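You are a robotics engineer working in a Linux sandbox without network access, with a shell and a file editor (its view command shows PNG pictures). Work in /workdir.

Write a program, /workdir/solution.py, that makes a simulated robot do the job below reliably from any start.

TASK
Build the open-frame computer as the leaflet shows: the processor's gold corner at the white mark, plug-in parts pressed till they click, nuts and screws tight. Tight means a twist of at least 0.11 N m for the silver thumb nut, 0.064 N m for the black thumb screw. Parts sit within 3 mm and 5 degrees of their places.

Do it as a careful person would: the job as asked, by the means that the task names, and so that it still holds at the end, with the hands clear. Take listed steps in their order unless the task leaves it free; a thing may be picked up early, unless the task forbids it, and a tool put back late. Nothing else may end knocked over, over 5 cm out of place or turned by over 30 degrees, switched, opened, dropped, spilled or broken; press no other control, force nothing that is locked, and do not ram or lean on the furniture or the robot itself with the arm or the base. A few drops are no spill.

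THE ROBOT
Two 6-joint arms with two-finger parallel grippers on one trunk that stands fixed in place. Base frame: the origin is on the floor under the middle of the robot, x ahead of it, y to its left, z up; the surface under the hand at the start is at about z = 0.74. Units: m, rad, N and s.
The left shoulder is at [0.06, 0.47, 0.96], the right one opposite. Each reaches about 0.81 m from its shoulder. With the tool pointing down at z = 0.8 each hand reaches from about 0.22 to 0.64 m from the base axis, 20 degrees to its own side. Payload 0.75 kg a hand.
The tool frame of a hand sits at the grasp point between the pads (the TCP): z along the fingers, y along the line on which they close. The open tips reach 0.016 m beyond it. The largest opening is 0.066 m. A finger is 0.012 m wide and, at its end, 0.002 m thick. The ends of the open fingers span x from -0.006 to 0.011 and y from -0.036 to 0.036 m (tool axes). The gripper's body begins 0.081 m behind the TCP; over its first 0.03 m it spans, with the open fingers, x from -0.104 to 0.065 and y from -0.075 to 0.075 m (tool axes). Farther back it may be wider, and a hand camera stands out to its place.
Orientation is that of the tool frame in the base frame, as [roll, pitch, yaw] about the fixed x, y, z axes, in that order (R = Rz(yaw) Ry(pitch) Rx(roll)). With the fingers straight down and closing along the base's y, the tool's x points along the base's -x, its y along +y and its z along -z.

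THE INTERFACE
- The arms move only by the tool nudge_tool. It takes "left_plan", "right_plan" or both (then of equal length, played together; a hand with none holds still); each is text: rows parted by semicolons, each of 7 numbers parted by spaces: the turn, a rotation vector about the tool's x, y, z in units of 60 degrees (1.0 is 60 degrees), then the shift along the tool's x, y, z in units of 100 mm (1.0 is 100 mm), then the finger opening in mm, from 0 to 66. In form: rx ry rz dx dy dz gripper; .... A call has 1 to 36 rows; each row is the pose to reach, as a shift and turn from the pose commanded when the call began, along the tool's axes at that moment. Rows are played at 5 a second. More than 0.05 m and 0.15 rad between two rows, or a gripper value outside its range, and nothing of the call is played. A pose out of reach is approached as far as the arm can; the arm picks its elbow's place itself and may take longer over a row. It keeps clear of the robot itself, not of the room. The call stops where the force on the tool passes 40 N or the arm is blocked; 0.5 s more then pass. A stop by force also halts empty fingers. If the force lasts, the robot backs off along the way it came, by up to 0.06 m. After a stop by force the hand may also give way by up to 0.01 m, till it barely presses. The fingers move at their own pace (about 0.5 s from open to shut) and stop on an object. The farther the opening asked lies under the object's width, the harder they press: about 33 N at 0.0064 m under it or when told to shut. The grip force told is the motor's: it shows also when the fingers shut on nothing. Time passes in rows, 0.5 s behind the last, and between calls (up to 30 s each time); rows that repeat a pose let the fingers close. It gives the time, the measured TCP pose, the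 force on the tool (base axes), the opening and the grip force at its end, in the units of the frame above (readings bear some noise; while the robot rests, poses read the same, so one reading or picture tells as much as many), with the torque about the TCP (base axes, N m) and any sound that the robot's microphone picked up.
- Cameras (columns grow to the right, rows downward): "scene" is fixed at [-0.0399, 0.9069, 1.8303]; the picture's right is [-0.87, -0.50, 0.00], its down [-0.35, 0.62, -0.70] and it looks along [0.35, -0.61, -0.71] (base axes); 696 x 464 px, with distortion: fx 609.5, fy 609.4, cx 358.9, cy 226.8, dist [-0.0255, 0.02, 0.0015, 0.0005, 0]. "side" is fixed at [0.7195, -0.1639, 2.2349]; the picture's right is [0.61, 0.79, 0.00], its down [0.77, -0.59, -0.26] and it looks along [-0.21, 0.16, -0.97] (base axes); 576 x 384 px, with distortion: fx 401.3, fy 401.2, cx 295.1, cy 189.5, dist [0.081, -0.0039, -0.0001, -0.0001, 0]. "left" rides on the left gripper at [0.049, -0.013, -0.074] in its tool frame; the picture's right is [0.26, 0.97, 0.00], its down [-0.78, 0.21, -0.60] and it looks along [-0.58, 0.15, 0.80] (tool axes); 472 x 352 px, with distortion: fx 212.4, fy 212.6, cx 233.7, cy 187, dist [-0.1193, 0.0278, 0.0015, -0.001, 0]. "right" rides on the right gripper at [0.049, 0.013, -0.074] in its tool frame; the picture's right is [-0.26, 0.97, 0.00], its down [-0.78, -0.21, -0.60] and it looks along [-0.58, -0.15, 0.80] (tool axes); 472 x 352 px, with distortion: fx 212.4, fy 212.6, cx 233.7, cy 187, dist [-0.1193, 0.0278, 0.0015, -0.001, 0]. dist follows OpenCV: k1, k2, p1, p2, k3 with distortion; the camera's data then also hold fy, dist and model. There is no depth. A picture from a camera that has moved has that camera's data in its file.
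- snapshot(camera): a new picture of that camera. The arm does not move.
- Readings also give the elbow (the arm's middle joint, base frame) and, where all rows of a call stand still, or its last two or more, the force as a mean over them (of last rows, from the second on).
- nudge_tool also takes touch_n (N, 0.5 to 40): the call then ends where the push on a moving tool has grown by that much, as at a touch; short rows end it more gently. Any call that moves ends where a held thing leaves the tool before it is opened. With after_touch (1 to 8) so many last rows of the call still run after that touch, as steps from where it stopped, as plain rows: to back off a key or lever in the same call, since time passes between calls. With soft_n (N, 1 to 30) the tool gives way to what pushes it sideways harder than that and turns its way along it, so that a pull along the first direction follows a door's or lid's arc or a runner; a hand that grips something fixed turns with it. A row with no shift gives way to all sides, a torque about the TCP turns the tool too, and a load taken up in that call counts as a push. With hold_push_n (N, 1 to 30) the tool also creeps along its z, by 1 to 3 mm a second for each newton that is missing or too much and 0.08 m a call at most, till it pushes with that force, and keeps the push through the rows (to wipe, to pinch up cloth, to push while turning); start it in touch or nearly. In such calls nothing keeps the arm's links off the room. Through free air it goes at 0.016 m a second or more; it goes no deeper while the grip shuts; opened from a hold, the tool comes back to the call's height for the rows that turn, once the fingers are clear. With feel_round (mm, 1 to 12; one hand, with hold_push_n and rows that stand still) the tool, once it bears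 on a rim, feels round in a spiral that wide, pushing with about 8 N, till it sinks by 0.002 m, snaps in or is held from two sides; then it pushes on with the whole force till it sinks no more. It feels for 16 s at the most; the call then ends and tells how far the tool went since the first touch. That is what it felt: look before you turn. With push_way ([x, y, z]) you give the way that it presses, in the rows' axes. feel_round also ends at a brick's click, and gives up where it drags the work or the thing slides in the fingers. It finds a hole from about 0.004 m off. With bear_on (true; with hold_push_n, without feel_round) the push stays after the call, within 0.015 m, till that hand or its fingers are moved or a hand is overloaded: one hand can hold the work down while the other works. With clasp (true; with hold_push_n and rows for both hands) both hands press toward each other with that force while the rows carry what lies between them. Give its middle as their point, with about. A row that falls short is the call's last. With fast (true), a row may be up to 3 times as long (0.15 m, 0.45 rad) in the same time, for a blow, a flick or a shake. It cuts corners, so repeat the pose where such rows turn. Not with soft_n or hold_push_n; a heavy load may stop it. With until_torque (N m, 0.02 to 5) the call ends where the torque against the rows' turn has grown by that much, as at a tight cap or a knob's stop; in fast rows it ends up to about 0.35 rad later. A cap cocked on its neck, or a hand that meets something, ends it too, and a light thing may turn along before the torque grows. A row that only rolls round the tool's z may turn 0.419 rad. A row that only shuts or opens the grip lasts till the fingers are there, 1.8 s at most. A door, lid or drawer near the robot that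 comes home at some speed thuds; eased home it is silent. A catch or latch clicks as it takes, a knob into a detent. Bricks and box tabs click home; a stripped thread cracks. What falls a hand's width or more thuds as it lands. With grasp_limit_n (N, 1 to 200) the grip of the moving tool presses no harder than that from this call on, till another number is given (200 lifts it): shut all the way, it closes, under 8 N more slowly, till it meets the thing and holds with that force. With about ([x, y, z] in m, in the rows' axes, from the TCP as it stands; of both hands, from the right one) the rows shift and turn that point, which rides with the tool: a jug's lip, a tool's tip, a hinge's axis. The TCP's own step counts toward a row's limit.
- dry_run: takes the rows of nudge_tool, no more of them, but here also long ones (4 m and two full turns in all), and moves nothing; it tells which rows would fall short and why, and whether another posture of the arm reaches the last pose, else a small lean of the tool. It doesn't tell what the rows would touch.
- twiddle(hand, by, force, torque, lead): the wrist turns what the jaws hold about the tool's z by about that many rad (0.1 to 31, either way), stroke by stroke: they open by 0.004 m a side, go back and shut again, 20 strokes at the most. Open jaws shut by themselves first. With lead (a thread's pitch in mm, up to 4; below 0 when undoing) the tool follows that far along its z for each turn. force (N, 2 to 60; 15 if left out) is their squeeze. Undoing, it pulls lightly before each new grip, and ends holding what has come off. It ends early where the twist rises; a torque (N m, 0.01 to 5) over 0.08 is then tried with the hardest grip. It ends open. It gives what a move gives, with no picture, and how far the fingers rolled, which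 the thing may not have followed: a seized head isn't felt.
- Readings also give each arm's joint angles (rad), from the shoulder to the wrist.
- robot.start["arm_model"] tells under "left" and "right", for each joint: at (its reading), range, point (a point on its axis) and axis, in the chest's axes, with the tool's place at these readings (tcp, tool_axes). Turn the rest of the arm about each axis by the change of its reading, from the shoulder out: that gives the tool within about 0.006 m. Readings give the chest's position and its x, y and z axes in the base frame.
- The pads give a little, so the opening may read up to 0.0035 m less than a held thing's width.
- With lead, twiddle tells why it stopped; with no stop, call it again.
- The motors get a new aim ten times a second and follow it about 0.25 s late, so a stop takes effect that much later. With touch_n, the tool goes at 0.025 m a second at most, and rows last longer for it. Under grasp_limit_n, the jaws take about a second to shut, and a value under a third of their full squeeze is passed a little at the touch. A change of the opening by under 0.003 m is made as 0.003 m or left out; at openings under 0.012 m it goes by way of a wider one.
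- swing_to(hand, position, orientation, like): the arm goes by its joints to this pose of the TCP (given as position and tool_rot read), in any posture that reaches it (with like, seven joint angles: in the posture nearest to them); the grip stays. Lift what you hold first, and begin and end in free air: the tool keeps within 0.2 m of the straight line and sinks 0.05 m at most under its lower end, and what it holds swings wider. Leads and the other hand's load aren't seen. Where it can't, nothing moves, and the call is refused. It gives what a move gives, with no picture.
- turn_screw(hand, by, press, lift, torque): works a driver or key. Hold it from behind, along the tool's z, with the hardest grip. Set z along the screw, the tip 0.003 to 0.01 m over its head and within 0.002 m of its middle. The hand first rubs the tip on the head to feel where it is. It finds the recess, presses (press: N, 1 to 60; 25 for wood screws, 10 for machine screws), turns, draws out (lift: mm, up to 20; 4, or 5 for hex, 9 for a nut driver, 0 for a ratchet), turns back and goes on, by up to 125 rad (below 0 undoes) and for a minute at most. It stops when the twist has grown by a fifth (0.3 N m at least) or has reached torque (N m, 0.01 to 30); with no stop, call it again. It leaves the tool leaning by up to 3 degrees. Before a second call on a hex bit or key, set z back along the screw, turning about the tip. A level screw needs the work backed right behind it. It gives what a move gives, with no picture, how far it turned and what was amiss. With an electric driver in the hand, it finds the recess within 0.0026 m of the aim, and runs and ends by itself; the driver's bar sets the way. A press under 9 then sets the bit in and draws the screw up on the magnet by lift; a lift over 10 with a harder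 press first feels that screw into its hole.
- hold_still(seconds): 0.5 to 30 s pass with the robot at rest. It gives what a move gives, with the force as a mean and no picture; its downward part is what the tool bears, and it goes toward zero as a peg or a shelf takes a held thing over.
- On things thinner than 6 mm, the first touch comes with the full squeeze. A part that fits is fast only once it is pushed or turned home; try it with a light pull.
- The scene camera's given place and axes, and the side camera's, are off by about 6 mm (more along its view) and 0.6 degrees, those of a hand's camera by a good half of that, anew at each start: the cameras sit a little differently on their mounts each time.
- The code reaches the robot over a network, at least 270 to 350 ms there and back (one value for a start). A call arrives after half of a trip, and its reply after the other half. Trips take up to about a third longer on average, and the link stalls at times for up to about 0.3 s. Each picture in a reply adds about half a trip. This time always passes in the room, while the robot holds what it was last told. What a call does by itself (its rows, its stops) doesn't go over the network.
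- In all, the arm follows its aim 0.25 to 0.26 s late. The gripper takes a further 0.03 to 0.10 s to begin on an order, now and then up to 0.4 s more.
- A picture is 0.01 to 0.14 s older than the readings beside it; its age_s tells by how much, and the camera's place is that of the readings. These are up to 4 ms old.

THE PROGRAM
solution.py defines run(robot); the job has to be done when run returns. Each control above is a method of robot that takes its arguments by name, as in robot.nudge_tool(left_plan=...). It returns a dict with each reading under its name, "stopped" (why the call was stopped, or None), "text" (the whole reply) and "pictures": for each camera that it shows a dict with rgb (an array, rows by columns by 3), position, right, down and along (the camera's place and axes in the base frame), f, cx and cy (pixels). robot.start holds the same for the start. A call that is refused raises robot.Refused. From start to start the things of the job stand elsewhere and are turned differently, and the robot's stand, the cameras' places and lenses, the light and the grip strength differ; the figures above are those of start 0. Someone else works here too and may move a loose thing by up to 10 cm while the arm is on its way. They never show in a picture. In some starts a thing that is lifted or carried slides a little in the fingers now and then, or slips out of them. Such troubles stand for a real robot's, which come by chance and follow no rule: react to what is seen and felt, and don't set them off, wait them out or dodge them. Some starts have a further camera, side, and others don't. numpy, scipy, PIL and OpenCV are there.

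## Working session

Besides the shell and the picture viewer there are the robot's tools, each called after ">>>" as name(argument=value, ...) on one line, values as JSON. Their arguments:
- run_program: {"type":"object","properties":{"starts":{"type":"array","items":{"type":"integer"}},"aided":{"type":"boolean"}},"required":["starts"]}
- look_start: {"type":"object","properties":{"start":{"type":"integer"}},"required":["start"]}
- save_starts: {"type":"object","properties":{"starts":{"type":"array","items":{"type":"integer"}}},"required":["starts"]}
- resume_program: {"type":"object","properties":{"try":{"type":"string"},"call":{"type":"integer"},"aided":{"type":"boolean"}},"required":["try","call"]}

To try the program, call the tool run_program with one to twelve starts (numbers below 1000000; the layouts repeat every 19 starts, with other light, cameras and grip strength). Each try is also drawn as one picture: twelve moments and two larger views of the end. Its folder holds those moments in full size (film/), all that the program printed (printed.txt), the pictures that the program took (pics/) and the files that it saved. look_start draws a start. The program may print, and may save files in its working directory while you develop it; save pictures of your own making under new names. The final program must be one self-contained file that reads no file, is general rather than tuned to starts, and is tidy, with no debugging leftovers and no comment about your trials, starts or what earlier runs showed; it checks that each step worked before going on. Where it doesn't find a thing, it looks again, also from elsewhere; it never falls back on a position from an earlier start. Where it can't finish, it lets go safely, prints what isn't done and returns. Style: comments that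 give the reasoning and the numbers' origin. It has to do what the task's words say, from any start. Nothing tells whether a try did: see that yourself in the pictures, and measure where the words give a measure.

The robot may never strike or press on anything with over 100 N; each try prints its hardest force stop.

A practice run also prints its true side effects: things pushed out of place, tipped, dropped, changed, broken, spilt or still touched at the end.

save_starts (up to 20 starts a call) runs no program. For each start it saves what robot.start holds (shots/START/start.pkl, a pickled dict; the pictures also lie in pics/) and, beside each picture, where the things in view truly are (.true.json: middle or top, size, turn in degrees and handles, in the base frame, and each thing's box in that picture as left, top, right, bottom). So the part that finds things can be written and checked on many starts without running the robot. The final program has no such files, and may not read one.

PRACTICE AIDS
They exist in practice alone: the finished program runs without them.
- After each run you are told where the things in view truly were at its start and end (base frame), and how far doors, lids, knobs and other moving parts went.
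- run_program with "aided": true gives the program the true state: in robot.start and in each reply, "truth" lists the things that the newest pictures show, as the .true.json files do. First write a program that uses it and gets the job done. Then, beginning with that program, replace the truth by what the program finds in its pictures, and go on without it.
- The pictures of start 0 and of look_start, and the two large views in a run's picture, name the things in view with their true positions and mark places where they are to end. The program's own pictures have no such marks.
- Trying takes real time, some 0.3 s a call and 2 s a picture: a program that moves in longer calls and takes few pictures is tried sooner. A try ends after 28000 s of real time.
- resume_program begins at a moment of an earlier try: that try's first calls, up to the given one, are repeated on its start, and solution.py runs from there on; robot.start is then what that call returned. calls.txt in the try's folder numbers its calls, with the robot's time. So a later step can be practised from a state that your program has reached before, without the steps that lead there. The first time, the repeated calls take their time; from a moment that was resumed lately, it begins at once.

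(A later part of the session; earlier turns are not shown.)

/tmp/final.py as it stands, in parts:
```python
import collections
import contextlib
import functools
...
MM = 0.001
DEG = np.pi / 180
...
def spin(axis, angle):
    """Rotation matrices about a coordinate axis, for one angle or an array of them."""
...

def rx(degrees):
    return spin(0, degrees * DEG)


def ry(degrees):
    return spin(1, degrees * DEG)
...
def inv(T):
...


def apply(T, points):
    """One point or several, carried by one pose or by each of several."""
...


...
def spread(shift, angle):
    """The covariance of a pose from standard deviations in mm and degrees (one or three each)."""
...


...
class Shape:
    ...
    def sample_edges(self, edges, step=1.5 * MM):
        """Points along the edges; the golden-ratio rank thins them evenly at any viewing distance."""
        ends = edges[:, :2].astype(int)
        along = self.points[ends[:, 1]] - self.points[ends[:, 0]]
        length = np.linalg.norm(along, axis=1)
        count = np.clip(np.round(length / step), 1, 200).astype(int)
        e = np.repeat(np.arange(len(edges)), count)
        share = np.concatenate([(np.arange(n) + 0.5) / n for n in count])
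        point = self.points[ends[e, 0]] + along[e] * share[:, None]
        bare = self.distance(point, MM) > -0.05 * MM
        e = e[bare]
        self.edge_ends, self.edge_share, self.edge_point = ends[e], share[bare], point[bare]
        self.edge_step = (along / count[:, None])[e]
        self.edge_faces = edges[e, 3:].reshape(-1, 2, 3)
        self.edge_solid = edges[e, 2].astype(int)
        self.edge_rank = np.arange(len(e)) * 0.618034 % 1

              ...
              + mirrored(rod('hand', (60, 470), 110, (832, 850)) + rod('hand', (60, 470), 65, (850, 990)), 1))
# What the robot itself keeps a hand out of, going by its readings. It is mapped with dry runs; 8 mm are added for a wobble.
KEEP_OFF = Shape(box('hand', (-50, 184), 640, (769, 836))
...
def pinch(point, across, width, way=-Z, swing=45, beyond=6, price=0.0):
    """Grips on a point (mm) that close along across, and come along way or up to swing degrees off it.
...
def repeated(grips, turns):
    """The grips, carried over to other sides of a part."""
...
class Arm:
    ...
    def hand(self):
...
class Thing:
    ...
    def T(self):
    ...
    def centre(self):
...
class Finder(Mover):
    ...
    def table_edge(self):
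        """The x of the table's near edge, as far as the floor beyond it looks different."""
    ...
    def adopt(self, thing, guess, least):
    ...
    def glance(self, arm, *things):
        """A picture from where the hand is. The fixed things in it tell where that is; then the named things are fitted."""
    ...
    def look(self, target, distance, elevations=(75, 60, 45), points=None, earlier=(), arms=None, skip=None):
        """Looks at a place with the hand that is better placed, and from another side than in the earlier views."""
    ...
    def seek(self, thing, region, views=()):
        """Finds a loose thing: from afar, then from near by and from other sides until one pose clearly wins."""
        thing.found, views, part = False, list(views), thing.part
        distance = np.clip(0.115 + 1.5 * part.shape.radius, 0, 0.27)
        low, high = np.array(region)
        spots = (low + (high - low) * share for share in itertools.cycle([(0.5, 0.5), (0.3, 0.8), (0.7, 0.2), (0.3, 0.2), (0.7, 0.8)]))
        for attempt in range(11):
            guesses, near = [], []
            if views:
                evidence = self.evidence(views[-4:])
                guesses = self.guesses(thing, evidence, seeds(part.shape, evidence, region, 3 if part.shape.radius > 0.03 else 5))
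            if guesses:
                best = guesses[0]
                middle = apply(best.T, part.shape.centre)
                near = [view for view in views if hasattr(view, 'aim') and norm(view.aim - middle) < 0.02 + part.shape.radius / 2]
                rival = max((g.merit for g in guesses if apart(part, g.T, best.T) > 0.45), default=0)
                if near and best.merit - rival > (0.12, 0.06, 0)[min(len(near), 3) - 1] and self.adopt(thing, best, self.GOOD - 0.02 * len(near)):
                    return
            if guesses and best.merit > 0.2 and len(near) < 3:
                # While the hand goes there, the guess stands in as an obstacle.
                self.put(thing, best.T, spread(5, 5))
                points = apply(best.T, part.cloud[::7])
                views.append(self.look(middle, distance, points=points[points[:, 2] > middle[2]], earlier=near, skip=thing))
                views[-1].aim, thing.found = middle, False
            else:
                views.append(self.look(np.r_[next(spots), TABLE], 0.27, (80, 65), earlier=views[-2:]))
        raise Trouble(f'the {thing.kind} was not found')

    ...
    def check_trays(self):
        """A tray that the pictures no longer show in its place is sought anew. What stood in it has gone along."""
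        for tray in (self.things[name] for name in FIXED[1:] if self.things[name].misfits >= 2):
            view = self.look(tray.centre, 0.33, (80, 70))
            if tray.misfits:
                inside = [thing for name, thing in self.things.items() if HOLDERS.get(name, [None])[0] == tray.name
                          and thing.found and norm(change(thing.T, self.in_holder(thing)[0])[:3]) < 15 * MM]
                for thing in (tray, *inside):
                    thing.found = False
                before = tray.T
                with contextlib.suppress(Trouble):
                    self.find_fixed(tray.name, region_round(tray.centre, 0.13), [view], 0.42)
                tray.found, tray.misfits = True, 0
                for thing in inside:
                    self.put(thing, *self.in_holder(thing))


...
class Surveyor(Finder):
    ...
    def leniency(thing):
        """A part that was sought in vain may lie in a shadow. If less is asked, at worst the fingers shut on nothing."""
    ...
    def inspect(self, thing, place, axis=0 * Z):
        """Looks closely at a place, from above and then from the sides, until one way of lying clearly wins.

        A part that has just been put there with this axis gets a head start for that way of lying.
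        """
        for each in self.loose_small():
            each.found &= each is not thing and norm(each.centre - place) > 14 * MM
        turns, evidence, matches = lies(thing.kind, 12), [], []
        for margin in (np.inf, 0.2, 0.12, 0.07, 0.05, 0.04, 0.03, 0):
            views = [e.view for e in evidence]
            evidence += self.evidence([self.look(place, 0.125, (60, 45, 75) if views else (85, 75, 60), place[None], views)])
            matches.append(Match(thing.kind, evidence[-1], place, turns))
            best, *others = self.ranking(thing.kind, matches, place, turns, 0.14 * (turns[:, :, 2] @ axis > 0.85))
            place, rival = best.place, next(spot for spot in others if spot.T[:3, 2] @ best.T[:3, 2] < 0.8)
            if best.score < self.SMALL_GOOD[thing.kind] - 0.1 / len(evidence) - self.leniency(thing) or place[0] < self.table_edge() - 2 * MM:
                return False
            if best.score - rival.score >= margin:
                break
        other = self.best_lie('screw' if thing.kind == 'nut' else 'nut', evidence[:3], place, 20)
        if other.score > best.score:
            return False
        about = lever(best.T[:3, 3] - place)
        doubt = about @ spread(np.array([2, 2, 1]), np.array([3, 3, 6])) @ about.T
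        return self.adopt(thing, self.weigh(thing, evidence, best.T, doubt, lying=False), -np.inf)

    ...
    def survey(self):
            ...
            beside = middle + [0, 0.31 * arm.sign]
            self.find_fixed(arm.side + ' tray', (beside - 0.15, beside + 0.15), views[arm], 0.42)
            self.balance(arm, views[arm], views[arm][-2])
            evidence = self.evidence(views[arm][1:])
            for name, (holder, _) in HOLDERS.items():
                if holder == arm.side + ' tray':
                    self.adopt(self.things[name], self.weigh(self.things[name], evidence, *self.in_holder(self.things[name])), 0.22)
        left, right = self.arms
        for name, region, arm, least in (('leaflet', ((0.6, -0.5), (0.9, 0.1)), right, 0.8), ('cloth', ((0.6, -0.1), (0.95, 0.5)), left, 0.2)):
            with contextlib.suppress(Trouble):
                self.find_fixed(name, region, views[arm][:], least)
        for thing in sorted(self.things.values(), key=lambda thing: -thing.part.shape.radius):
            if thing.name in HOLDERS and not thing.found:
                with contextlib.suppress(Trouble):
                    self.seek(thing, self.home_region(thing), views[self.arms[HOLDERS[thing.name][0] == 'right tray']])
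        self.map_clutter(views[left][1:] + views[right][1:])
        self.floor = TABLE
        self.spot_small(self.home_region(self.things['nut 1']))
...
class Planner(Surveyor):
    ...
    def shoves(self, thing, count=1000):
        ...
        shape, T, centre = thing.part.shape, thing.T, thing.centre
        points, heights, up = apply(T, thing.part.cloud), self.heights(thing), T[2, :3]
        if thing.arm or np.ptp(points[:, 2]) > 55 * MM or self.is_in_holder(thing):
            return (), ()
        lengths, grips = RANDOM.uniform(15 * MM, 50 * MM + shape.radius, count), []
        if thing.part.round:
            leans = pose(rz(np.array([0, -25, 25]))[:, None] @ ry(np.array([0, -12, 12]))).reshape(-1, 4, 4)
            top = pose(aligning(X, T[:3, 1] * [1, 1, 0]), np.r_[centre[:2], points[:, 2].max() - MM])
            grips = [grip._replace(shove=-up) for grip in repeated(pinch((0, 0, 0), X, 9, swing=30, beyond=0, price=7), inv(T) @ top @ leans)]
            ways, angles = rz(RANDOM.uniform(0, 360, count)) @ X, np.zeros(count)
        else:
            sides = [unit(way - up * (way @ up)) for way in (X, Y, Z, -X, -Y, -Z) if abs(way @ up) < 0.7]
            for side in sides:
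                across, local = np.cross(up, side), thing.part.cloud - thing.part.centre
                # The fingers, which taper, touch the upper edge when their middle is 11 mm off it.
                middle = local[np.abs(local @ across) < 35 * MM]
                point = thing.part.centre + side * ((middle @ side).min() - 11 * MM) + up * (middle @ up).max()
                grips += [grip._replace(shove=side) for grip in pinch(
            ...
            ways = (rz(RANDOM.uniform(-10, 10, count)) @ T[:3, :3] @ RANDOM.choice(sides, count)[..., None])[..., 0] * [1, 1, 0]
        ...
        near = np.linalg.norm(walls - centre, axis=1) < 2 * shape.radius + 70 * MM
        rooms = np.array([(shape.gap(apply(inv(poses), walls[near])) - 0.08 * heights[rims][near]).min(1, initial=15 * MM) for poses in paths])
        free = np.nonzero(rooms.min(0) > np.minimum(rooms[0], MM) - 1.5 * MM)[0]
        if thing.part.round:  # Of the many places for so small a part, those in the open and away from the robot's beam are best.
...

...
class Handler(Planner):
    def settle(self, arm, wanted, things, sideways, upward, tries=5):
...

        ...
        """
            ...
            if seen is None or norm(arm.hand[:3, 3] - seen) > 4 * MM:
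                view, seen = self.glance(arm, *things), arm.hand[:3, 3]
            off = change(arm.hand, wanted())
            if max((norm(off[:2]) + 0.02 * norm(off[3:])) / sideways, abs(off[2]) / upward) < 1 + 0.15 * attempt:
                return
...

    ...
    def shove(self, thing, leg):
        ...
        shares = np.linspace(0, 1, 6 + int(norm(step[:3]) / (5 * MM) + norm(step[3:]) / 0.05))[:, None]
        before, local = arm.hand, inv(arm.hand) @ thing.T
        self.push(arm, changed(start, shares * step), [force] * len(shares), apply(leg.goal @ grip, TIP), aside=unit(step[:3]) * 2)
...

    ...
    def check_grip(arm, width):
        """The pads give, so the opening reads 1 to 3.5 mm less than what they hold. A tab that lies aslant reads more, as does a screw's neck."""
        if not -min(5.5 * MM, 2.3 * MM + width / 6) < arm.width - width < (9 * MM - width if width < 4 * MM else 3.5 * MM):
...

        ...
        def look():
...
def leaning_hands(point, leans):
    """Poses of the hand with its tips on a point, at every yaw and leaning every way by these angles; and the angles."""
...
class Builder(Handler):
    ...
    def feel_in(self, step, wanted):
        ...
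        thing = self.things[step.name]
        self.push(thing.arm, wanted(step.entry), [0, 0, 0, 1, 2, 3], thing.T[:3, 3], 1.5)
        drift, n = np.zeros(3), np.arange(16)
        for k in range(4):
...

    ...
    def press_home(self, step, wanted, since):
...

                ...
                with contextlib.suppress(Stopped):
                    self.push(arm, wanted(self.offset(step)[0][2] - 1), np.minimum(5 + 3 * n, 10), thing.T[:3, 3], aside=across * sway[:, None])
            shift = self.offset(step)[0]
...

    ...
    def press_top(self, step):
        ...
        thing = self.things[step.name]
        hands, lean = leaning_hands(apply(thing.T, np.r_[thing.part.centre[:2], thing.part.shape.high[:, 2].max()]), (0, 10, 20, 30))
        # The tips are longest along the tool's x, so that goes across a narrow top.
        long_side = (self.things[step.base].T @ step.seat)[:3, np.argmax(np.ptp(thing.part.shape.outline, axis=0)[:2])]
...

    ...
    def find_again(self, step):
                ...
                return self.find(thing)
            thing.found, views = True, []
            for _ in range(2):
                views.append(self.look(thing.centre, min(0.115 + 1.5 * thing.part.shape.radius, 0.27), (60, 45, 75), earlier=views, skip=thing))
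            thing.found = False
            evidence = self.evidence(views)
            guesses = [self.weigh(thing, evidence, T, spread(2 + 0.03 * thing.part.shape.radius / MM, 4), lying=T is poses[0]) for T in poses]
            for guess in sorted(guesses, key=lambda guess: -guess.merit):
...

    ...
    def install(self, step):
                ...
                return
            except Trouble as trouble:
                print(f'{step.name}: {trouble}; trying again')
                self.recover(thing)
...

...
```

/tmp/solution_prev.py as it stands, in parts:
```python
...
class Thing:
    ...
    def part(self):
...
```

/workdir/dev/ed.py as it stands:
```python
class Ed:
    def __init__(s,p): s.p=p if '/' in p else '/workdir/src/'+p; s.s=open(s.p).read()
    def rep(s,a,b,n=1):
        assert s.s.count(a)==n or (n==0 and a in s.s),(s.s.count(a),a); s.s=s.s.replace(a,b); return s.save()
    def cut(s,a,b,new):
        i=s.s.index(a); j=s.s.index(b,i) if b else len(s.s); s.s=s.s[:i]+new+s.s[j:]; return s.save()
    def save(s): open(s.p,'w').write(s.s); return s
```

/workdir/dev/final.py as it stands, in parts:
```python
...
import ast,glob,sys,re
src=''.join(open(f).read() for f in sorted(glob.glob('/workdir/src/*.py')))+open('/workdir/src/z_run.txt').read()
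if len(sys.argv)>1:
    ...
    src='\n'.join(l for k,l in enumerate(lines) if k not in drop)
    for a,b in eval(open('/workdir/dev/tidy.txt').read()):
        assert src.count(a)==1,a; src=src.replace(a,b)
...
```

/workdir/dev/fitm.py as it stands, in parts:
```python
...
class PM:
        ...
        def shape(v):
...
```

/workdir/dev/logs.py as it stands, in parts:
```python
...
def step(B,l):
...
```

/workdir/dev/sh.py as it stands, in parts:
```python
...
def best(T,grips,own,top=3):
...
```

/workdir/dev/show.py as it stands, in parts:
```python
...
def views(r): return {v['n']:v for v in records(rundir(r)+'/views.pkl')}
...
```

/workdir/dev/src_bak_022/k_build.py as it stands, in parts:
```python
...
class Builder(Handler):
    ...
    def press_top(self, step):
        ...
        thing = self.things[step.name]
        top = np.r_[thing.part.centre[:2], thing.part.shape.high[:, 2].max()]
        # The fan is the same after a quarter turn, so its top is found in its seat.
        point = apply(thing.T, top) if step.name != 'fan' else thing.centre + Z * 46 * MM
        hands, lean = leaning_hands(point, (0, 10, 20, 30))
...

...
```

```bash
cd /workdir; . ./env.sh; cd dev; cat > /tmp/e1.py <<'EOF'
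from ed import Ed
e=Ed('a_geom.py')
e.rep("import collections\n",'''"""Builds the open-frame computer with two soft arms and their hand cameras.

Every thing is modelled by a few solids, whose edges are fitted to the hands' pictures. One Kalman
filter holds the poses of the things together with the errors of the arms and cameras, so each
look at the frame also tells where the hand truly is. The parts are then taken in the leaflet's
order, felt into their places, and pressed till they click or turned till the twist is reached.
After any mishap the part is sought again and its step is repeated.
"""
import collections
''')
e.rep('''def rx(degrees):
    return spin(0, degrees * DEG)


''','')
e=Ed('i_find.py')
e.rep("""                if near and best.merit - rival > (0.12, 0.06, 0)[min(len(near), 3) - 1] and self.adopt(thing, best, self.GOOD - 0.02 * len(near)):
""","""                wins = near and best.merit - rival > (0.12, 0.06, 0)[min(len(near), 3) - 1]
                if wins and self.adopt(thing, best, self.GOOD - 0.02 * len(near)):
""")
e=Ed('i_small.py')
e.rep("""            if best.score < self.SMALL_GOOD[thing.kind] - 0.1 / len(evidence) - self.leniency(thing) or place[0] < self.table_edge() - 2 * MM:
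""","""            poor = best.score < self.SMALL_GOOD[thing.kind] - 0.1 / len(evidence) - self.leniency(thing)
            if poor or place[0] < self.table_edge() - 2 * MM:
""")
e.rep("""right, 0.8), ('cloth',""","""right, 0.8),
                                         ('cloth',""")
e=Ed('j_hand.py')
e.rep("""            grips = [grip._replace(shove=-up) for grip in repeated(pinch((0, 0, 0), X, 9, swing=30, beyond=0, price=7), inv(T) @ top @ leans)]
""","""            cages = repeated(pinch((0, 0, 0), X, 9, swing=30, beyond=0, price=7), inv(T) @ top @ leans)
            grips = [grip._replace(shove=-up) for grip in cages]
""")
e.rep(""".min(1, initial=15 * MM) for poses in paths])""",""".min(1, initial=15 * MM)
                          for poses in paths])""")
e.rep('''        """The pads give, so the opening reads 1 to 3.5 mm less than what they hold. A tab that lies aslant reads more, as does a screw's neck."""''',
'''        """The pads give, so the opening reads 1 to 3.5 mm less than what they hold. A slanting tab or a screw's neck reads more."""''')
e=Ed('k_build.py')
e.rep("""thing.T[:3, 3], aside=across * sway[:, None])""","""thing.T[:3, 3],
                              aside=across * sway[:, None])""")
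e.rep("""            thing.found, views = True, []
            for _ in range(2):
                views.append(self.look(thing.centre, min(0.115 + 1.5 * thing.part.shape.radius, 0.27), (60, 45, 75), earlier=views, skip=thing))
""","""            thing.found, views, radius = True, [], thing.part.shape.radius
            for _ in range(2):
                views.append(self.look(thing.centre, min(0.115 + 1.5 * radius, 0.27), (60, 45, 75), earlier=views, skip=thing))
""")
e.rep("spread(2 + 0.03 * thing.part.shape.radius / MM, 4), lying=T is poses[0])","spread(2 + 0.03 * radius / MM, 4), lying=T is poses[0])")
e.rep("""            except Trouble as trouble:
                print(f'{step.name}""","""            except (Trouble, ValueError) as trouble:  # The latter comes from a search or a fit that has nothing to go by.
                print(f'{step.name}""")
e=Ed('z_run.txt')
e.rep("    except Trouble as trouble:","    except (Trouble, ValueError) as trouble:")
open('tidy.txt','w').write(repr([
("self.edge_ends, self.edge_share, self.edge_point = ends[e], share[bare], point[bare]","self.edge_point = point[bare]"),
("        self.edge_solid = edges[e, 2].astype(int)\n",""),
("for attempt in range(11):","for _ in range(11):"),
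("                before = tray.T\n",""),
("before, local = arm.hand, inv(arm.hand) @ thing.T","local = inv(arm.hand) @ thing.T"),
("                view, seen = self.glance(arm, *things), arm.hand[:3, 3]\n","                self.glance(arm, *things)\n                seen = arm.hand[:3, 3]\n"),
("It is mapped with dry runs; 8 mm are added for a wobble.","The sizes are dry_run's limits, plus 8 mm for a wobble."),
]))
EOF
python3 /tmp/e1.py; python3 final.py; cat /tmp/q3.py; grep -n "class Trouble" -A62 /tmp/final.py; grep -n "def look_on" -A8 /tmp/final.py; grep -n "def feel_in" -A18 /tmp/final.py; python3 -m pyflakes /tmp/final.py 2>&1 | head
```

```text
used once run
2894 lines, longest 140
import sys,pickle,os; sys.path.insert(0,'/workdir/dev'); sys.path.insert(0,'/workdir')
from mock import Mock
import solution
class R(Mock):
    Refused=KeyError
    def snapshot(s,camera): return {'pictures':{camera:s.start['pictures'][camera]}}
    def nudge_tool(s,**kw):
        o=dict(super().nudge_tool(**kw)); o.setdefault('stopped',None); return o
solution.run(R(0))
973:class Trouble(Exception):
974-    """A step did not work."""
975-
976-
977-class Stopped(Trouble):
978-    """A move ended early."""
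979-
980-
981-class Link:
982-    """Passes calls on to the robot. It keeps track of the catches heard to take (1) or let go (-1), and of parts that slip out."""
983-
984-    def __init__(self, robot):
985-        self.robot, self.start, self.catches, self.slips = robot, robot.start, [], 0
986-
987-    def call(self, control, **arguments):
988-        try:
989-            reply = getattr(self.robot, control)(**arguments)
990-        except self.robot.Refused as refusal:
991-            raise Trouble(f'the robot refused a move: {refusal}') from refusal
992-        self.catches += [-1 if sound == 'pop' else 1 for sound in re.findall('snap|click|pop', str(reply.get('heard')))]
993-        self.slips += 'left the tool' in str(reply.get('stopped'))
994-        return reply
995-
996-    def clicked(self, since):
997-        return self.catches[since:][-1:] == [1]
998-
999-
1000-class Arm:
1001-    # From robot.start['arm_model']: the upper arm is 0.3 m long with a 0.0595 m crank, the forearm
1002-    # 0.3 m, and the TCP lies 0.2 m beyond the wrist. The joints are waist, shoulder, elbow, forearm
1003-    # roll, wrist bend and wrist roll.
1004-    UPPER, CRANK, FORE, HAND = np.hypot(0.0595, 0.3), np.arctan2(0.0595, 0.3), 0.3, 0.2
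1005-    OPEN = 66 * MM
1006-    # Their ranges, less a margin; the elbow and the wrist are also kept from going straight.
1007-    LOW = np.array([-1.9, -1.7, 0.5, -2.95, 0.25, -2.95])
1008-    HIGH = np.array([1.9, 1.15, 2.9, 2.95, 2.1, 2.95])
1009-    # Measured on the joints (rad): how far each gives for 1 N m, and the half width of its friction.
1010-    # The signs let the joints' shares of a wobble largely cancel at the hand.
1011-    GIVE = np.array([9, 7, 9, 25, 22, 55]) * 1e-3
1012-    FRICTION = np.array([8, 18, -18, -10, 10, -10]) * 1e-3
1013-    # Fitted to the rest positions across the workspace: each joint's sag for the upper arm, forearm and hand.
1014-    SAG = np.array([[0, 52, 0, 0, 0, 0], [0, 43, 37, 0, 0, 0], [0, 3, 4, 8.5, 6.7, 0]]) * 1e-3
1015-
1016-    def __init__(self, link, side, belief):
1017-        self.link, self.side, self.belief = link, side, belief
1018-        self.sign = 1 if side == 'left' else -1
1019-        self.shoulder = np.array([0.06, 0.47 * self.sign, 0.96])
1020-        self.held, self.grasp, self.slips, self.reply = None, 0, 0, link.start
1021-        self.q = self.ik(self.reading())
1022-        self.width, self.opening = link.start[side + '_width'], self.OPEN
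1023-        # The readings are off mainly by a steady angle at each joint; the rest changes with the posture.
1024-        self.offsets = belief.new(np.zeros(6), np.diag((np.array([1.2, 1.2, 1.2, 2.5, 1.8, 2.5]) * DEG) ** 2))
1025-        self.rest = belief.new(np.zeros(6), REST)
1026-        self.mount = belief.new(inv(self.reading()) @ camera_pose(link.start['pictures'][side]), spread(3, 0.4))
1027-        self.command = self.fk(self.q - self.sag(self.q))
1028-        self.tint = np.zeros(3, np.float32)  # its camera's colour cast
1029-
1030-    def links(self, q):
1031-        """For joint angles: the turns of the waist, the forearm, the rolled forearm and the tool; the elbow, the wrist."""
1032-        q = np.moveaxis(q, -1, 0)
1033-        waist = spin(2, q[0])
1034-        fore = waist @ spin(1, q[1] + q[2])
1035-        rolled = fore @ spin(2, q[3])
2556:    def look_on(self, arms, step):
2557-        things = [self.things[name] for name in (step.base, step.name) if name != 'frame']
2558-        if things[-1].arm:
2559-            self.loosen_grip(things[-1], 1.5)
2560-        fits = [self.glance(arm, *things).fits[-1] for arm in arms]
2561-        return np.mean([fit.quality for fit in fits])
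2562-
2563-    def feel_in(self, step, wanted):
2564-        """Sets a part lightly on the rim of its place, and moves it round in growing rings until it sinks in."""
2563:    def feel_in(self, step, wanted):
2564-        """Sets a part lightly on the rim of its place, and moves it round in growing rings until it sinks in."""
2565-        thing = self.things[step.name]
2566-        self.push(thing.arm, wanted(step.entry), [0, 0, 0, 1, 2, 3], thing.T[:3, 3], 1.5)
2567-        drift, n = np.zeros(3), np.arange(16)
2568-        for k in range(4):
2569-            shift, _ = self.offset(step)
2570-            if k and shift[2] < step.inside + 1 and norm(shift[:2]) < 1.5:
2571-                break
2572-            drift -= 0.5 * self.things[step.base].T[:3, :2] @ shift[:2] * MM
2573-            ring = (spin(2, n * 0.55 + k) @ X) * (1.2 + 0.6 * k) * MM * np.minimum(1, np.minimum(n + 1, 15 - n) / 2)[:, None]
2574-            self.push(thing.arm, moved(wanted(shift[2] - 0.5), drift + ring), [3] * len(n), thing.T[:3, 3], 1.5)
2575-
2576-    def press(self, arm, hand, point, most, since):
2577-        """Presses harder step by step until a catch is heard to take, then eases off. The robot stops by itself at 40 N."""
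2578-        with contextlib.suppress(Stopped):
2579-            for force in np.arange(6, 28, 3.5):
2580-                self.push(arm, hand, force - np.array([2, 1, 0]), point)
2581-                if self.link.clicked(since) or norm(arm.force) > most or (arm.hand - hand)[2, 3] < -5 * MM:
python3.13: No module named pyflakes
```

```bash
cd /workdir; . ./env.sh; cd dev; python3 - <<'EOF'
from ed import Ed
Ed('k_build.py').rep("""        hands, lean = leaning_hands(apply(thing.T, np.r_[thing.part.centre[:2], thing.part.shape.high[:, 2].max()]), (0, 10, 20, 30))
""","""        top = np.r_[thing.part.centre[:2], thing.part.shape.high[:, 2].max()]
        hands, lean = leaning_hands(apply(thing.T, top), (0, 10, 20, 30, 40))
""")
EOF
python3 final.py; cp /tmp/final.py /workdir/solution.py; cp /tmp/final.py solution_037.py; rm -rf src_bak_037; cp -r ../src src_bak_037
python3 - <<'EOF'
import ast,glob,builtins,symtable
src=''.join(open(f).read() for f in sorted(glob.glob('/workdir/src/*.py')))
calls=set()
for n in ast.walk(ast.parse(src)):
    if isinstance(n,ast.Expr) and isinstance(n.value,ast.Call) and getattr(n.value.func,'attr','') in('note','report'):
        for m in ast.walk(n.value):
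            if isinstance(m,ast.Call): calls.add(ast.unparse(m.func))
            if isinstance(m,ast.NamedExpr): print('walrus',ast.unparse(n))
print(calls)
s=open('/tmp/final.py').read(); top=symtable.symtable(s,'f','exec'); g={x.get_name() for x in top.get_symbols() if x.is_assigned() or x.is_imported()}|set(dir(builtins))
def walk(t):
    for x in t.get_symbols():
        if x.is_global() and x.is_referenced() and x.get_name() not in g: print('undefined',t.get_name(),x.get_name())
    for c in t.get_children(): walk(c)
walk(top); print('note' in s.replace('note ',''), 'report' in s, 'open(' in s)
EOF
(cd /tmp; timeout 250 python3 q3.py 2>&1 | tail -3) & timeout 280 python3 -u dry.py 15 sound,graphics,screw,disk | cut -c1-170; wait
```

```text
used once run
2895 lines, longest 140
{'apply', 'bool', 'self.note', 'change', 'self.report', 'len', 'np.repeat', 'inv', 'angle_between', 'leg.grip.shove.any'}
False False False
Not finished: the frame was not found. Not fitted: processor, socket frame, nut 1, nut 2, heat shield, memory 1, memory 2, cooler, fan, sound card, graphics card, screw 1, screw 2, disk.
== layout 15
   0 LEG sound card right 6.939619 True [ 0.    0.7  -0.71] [ 0.01  0.71 -0.71] [ 0.55 -0.    0.76] [0. 0. 1.] True 
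  cpu 6.6 sound card
   37 LEG graphics card right 8.823734 False [-0.02 -0.01 -1.  ] [ 0.06  0.04 -1.  ] [ 0.54 -0.49  0.82] [ 0. -1.  0.] False 
   73 LEG graphics card right 2.2588115 True [ 0.45 -0.65 -0.61] [ 0.    0.61 -0.79] [0.49 0.03 0.76] [0. 0. 1.] True 
  cpu 12.1 graphics card
   116 LEG screw 1 right 3.7813299 True [ 0.26 -0.   -0.97] [ 0.01  0.97 -0.26] [ 0.5  -0.08  0.86] [ 0. -0.  1.] True 
   176 twist right [ 0.09  0.05 -0.99] [ 0.01 -0.    0.01] [ 0.73  0.86  0.79 -0.02  1.39 -0.05]
  cpu 3.3 screw 1
   288 LEG screw 2 right 2.2211819 True [-0.39 -0.31 -0.87] [ 0.23  0.84 -0.5 ] [ 0.56 -0.08  0.86] [ 0. -0.  1.] True 
   341 twist right [ 0.27  0.15 -0.95] [ 0.01 -0.    0.01] [ 0.68  0.88  0.77 -0.05  1.18 -0.62]
  cpu 2.0 screw 2
   453 LEG disk left 0.53527474 True [ 0.12 -0.   -0.99] [ 0.13  0.   -0.99] [0.52 0.2  0.75] [0. 0. 1.] True 
  cpu 1.8 disk
sim 491 calls 167 pics 71
```

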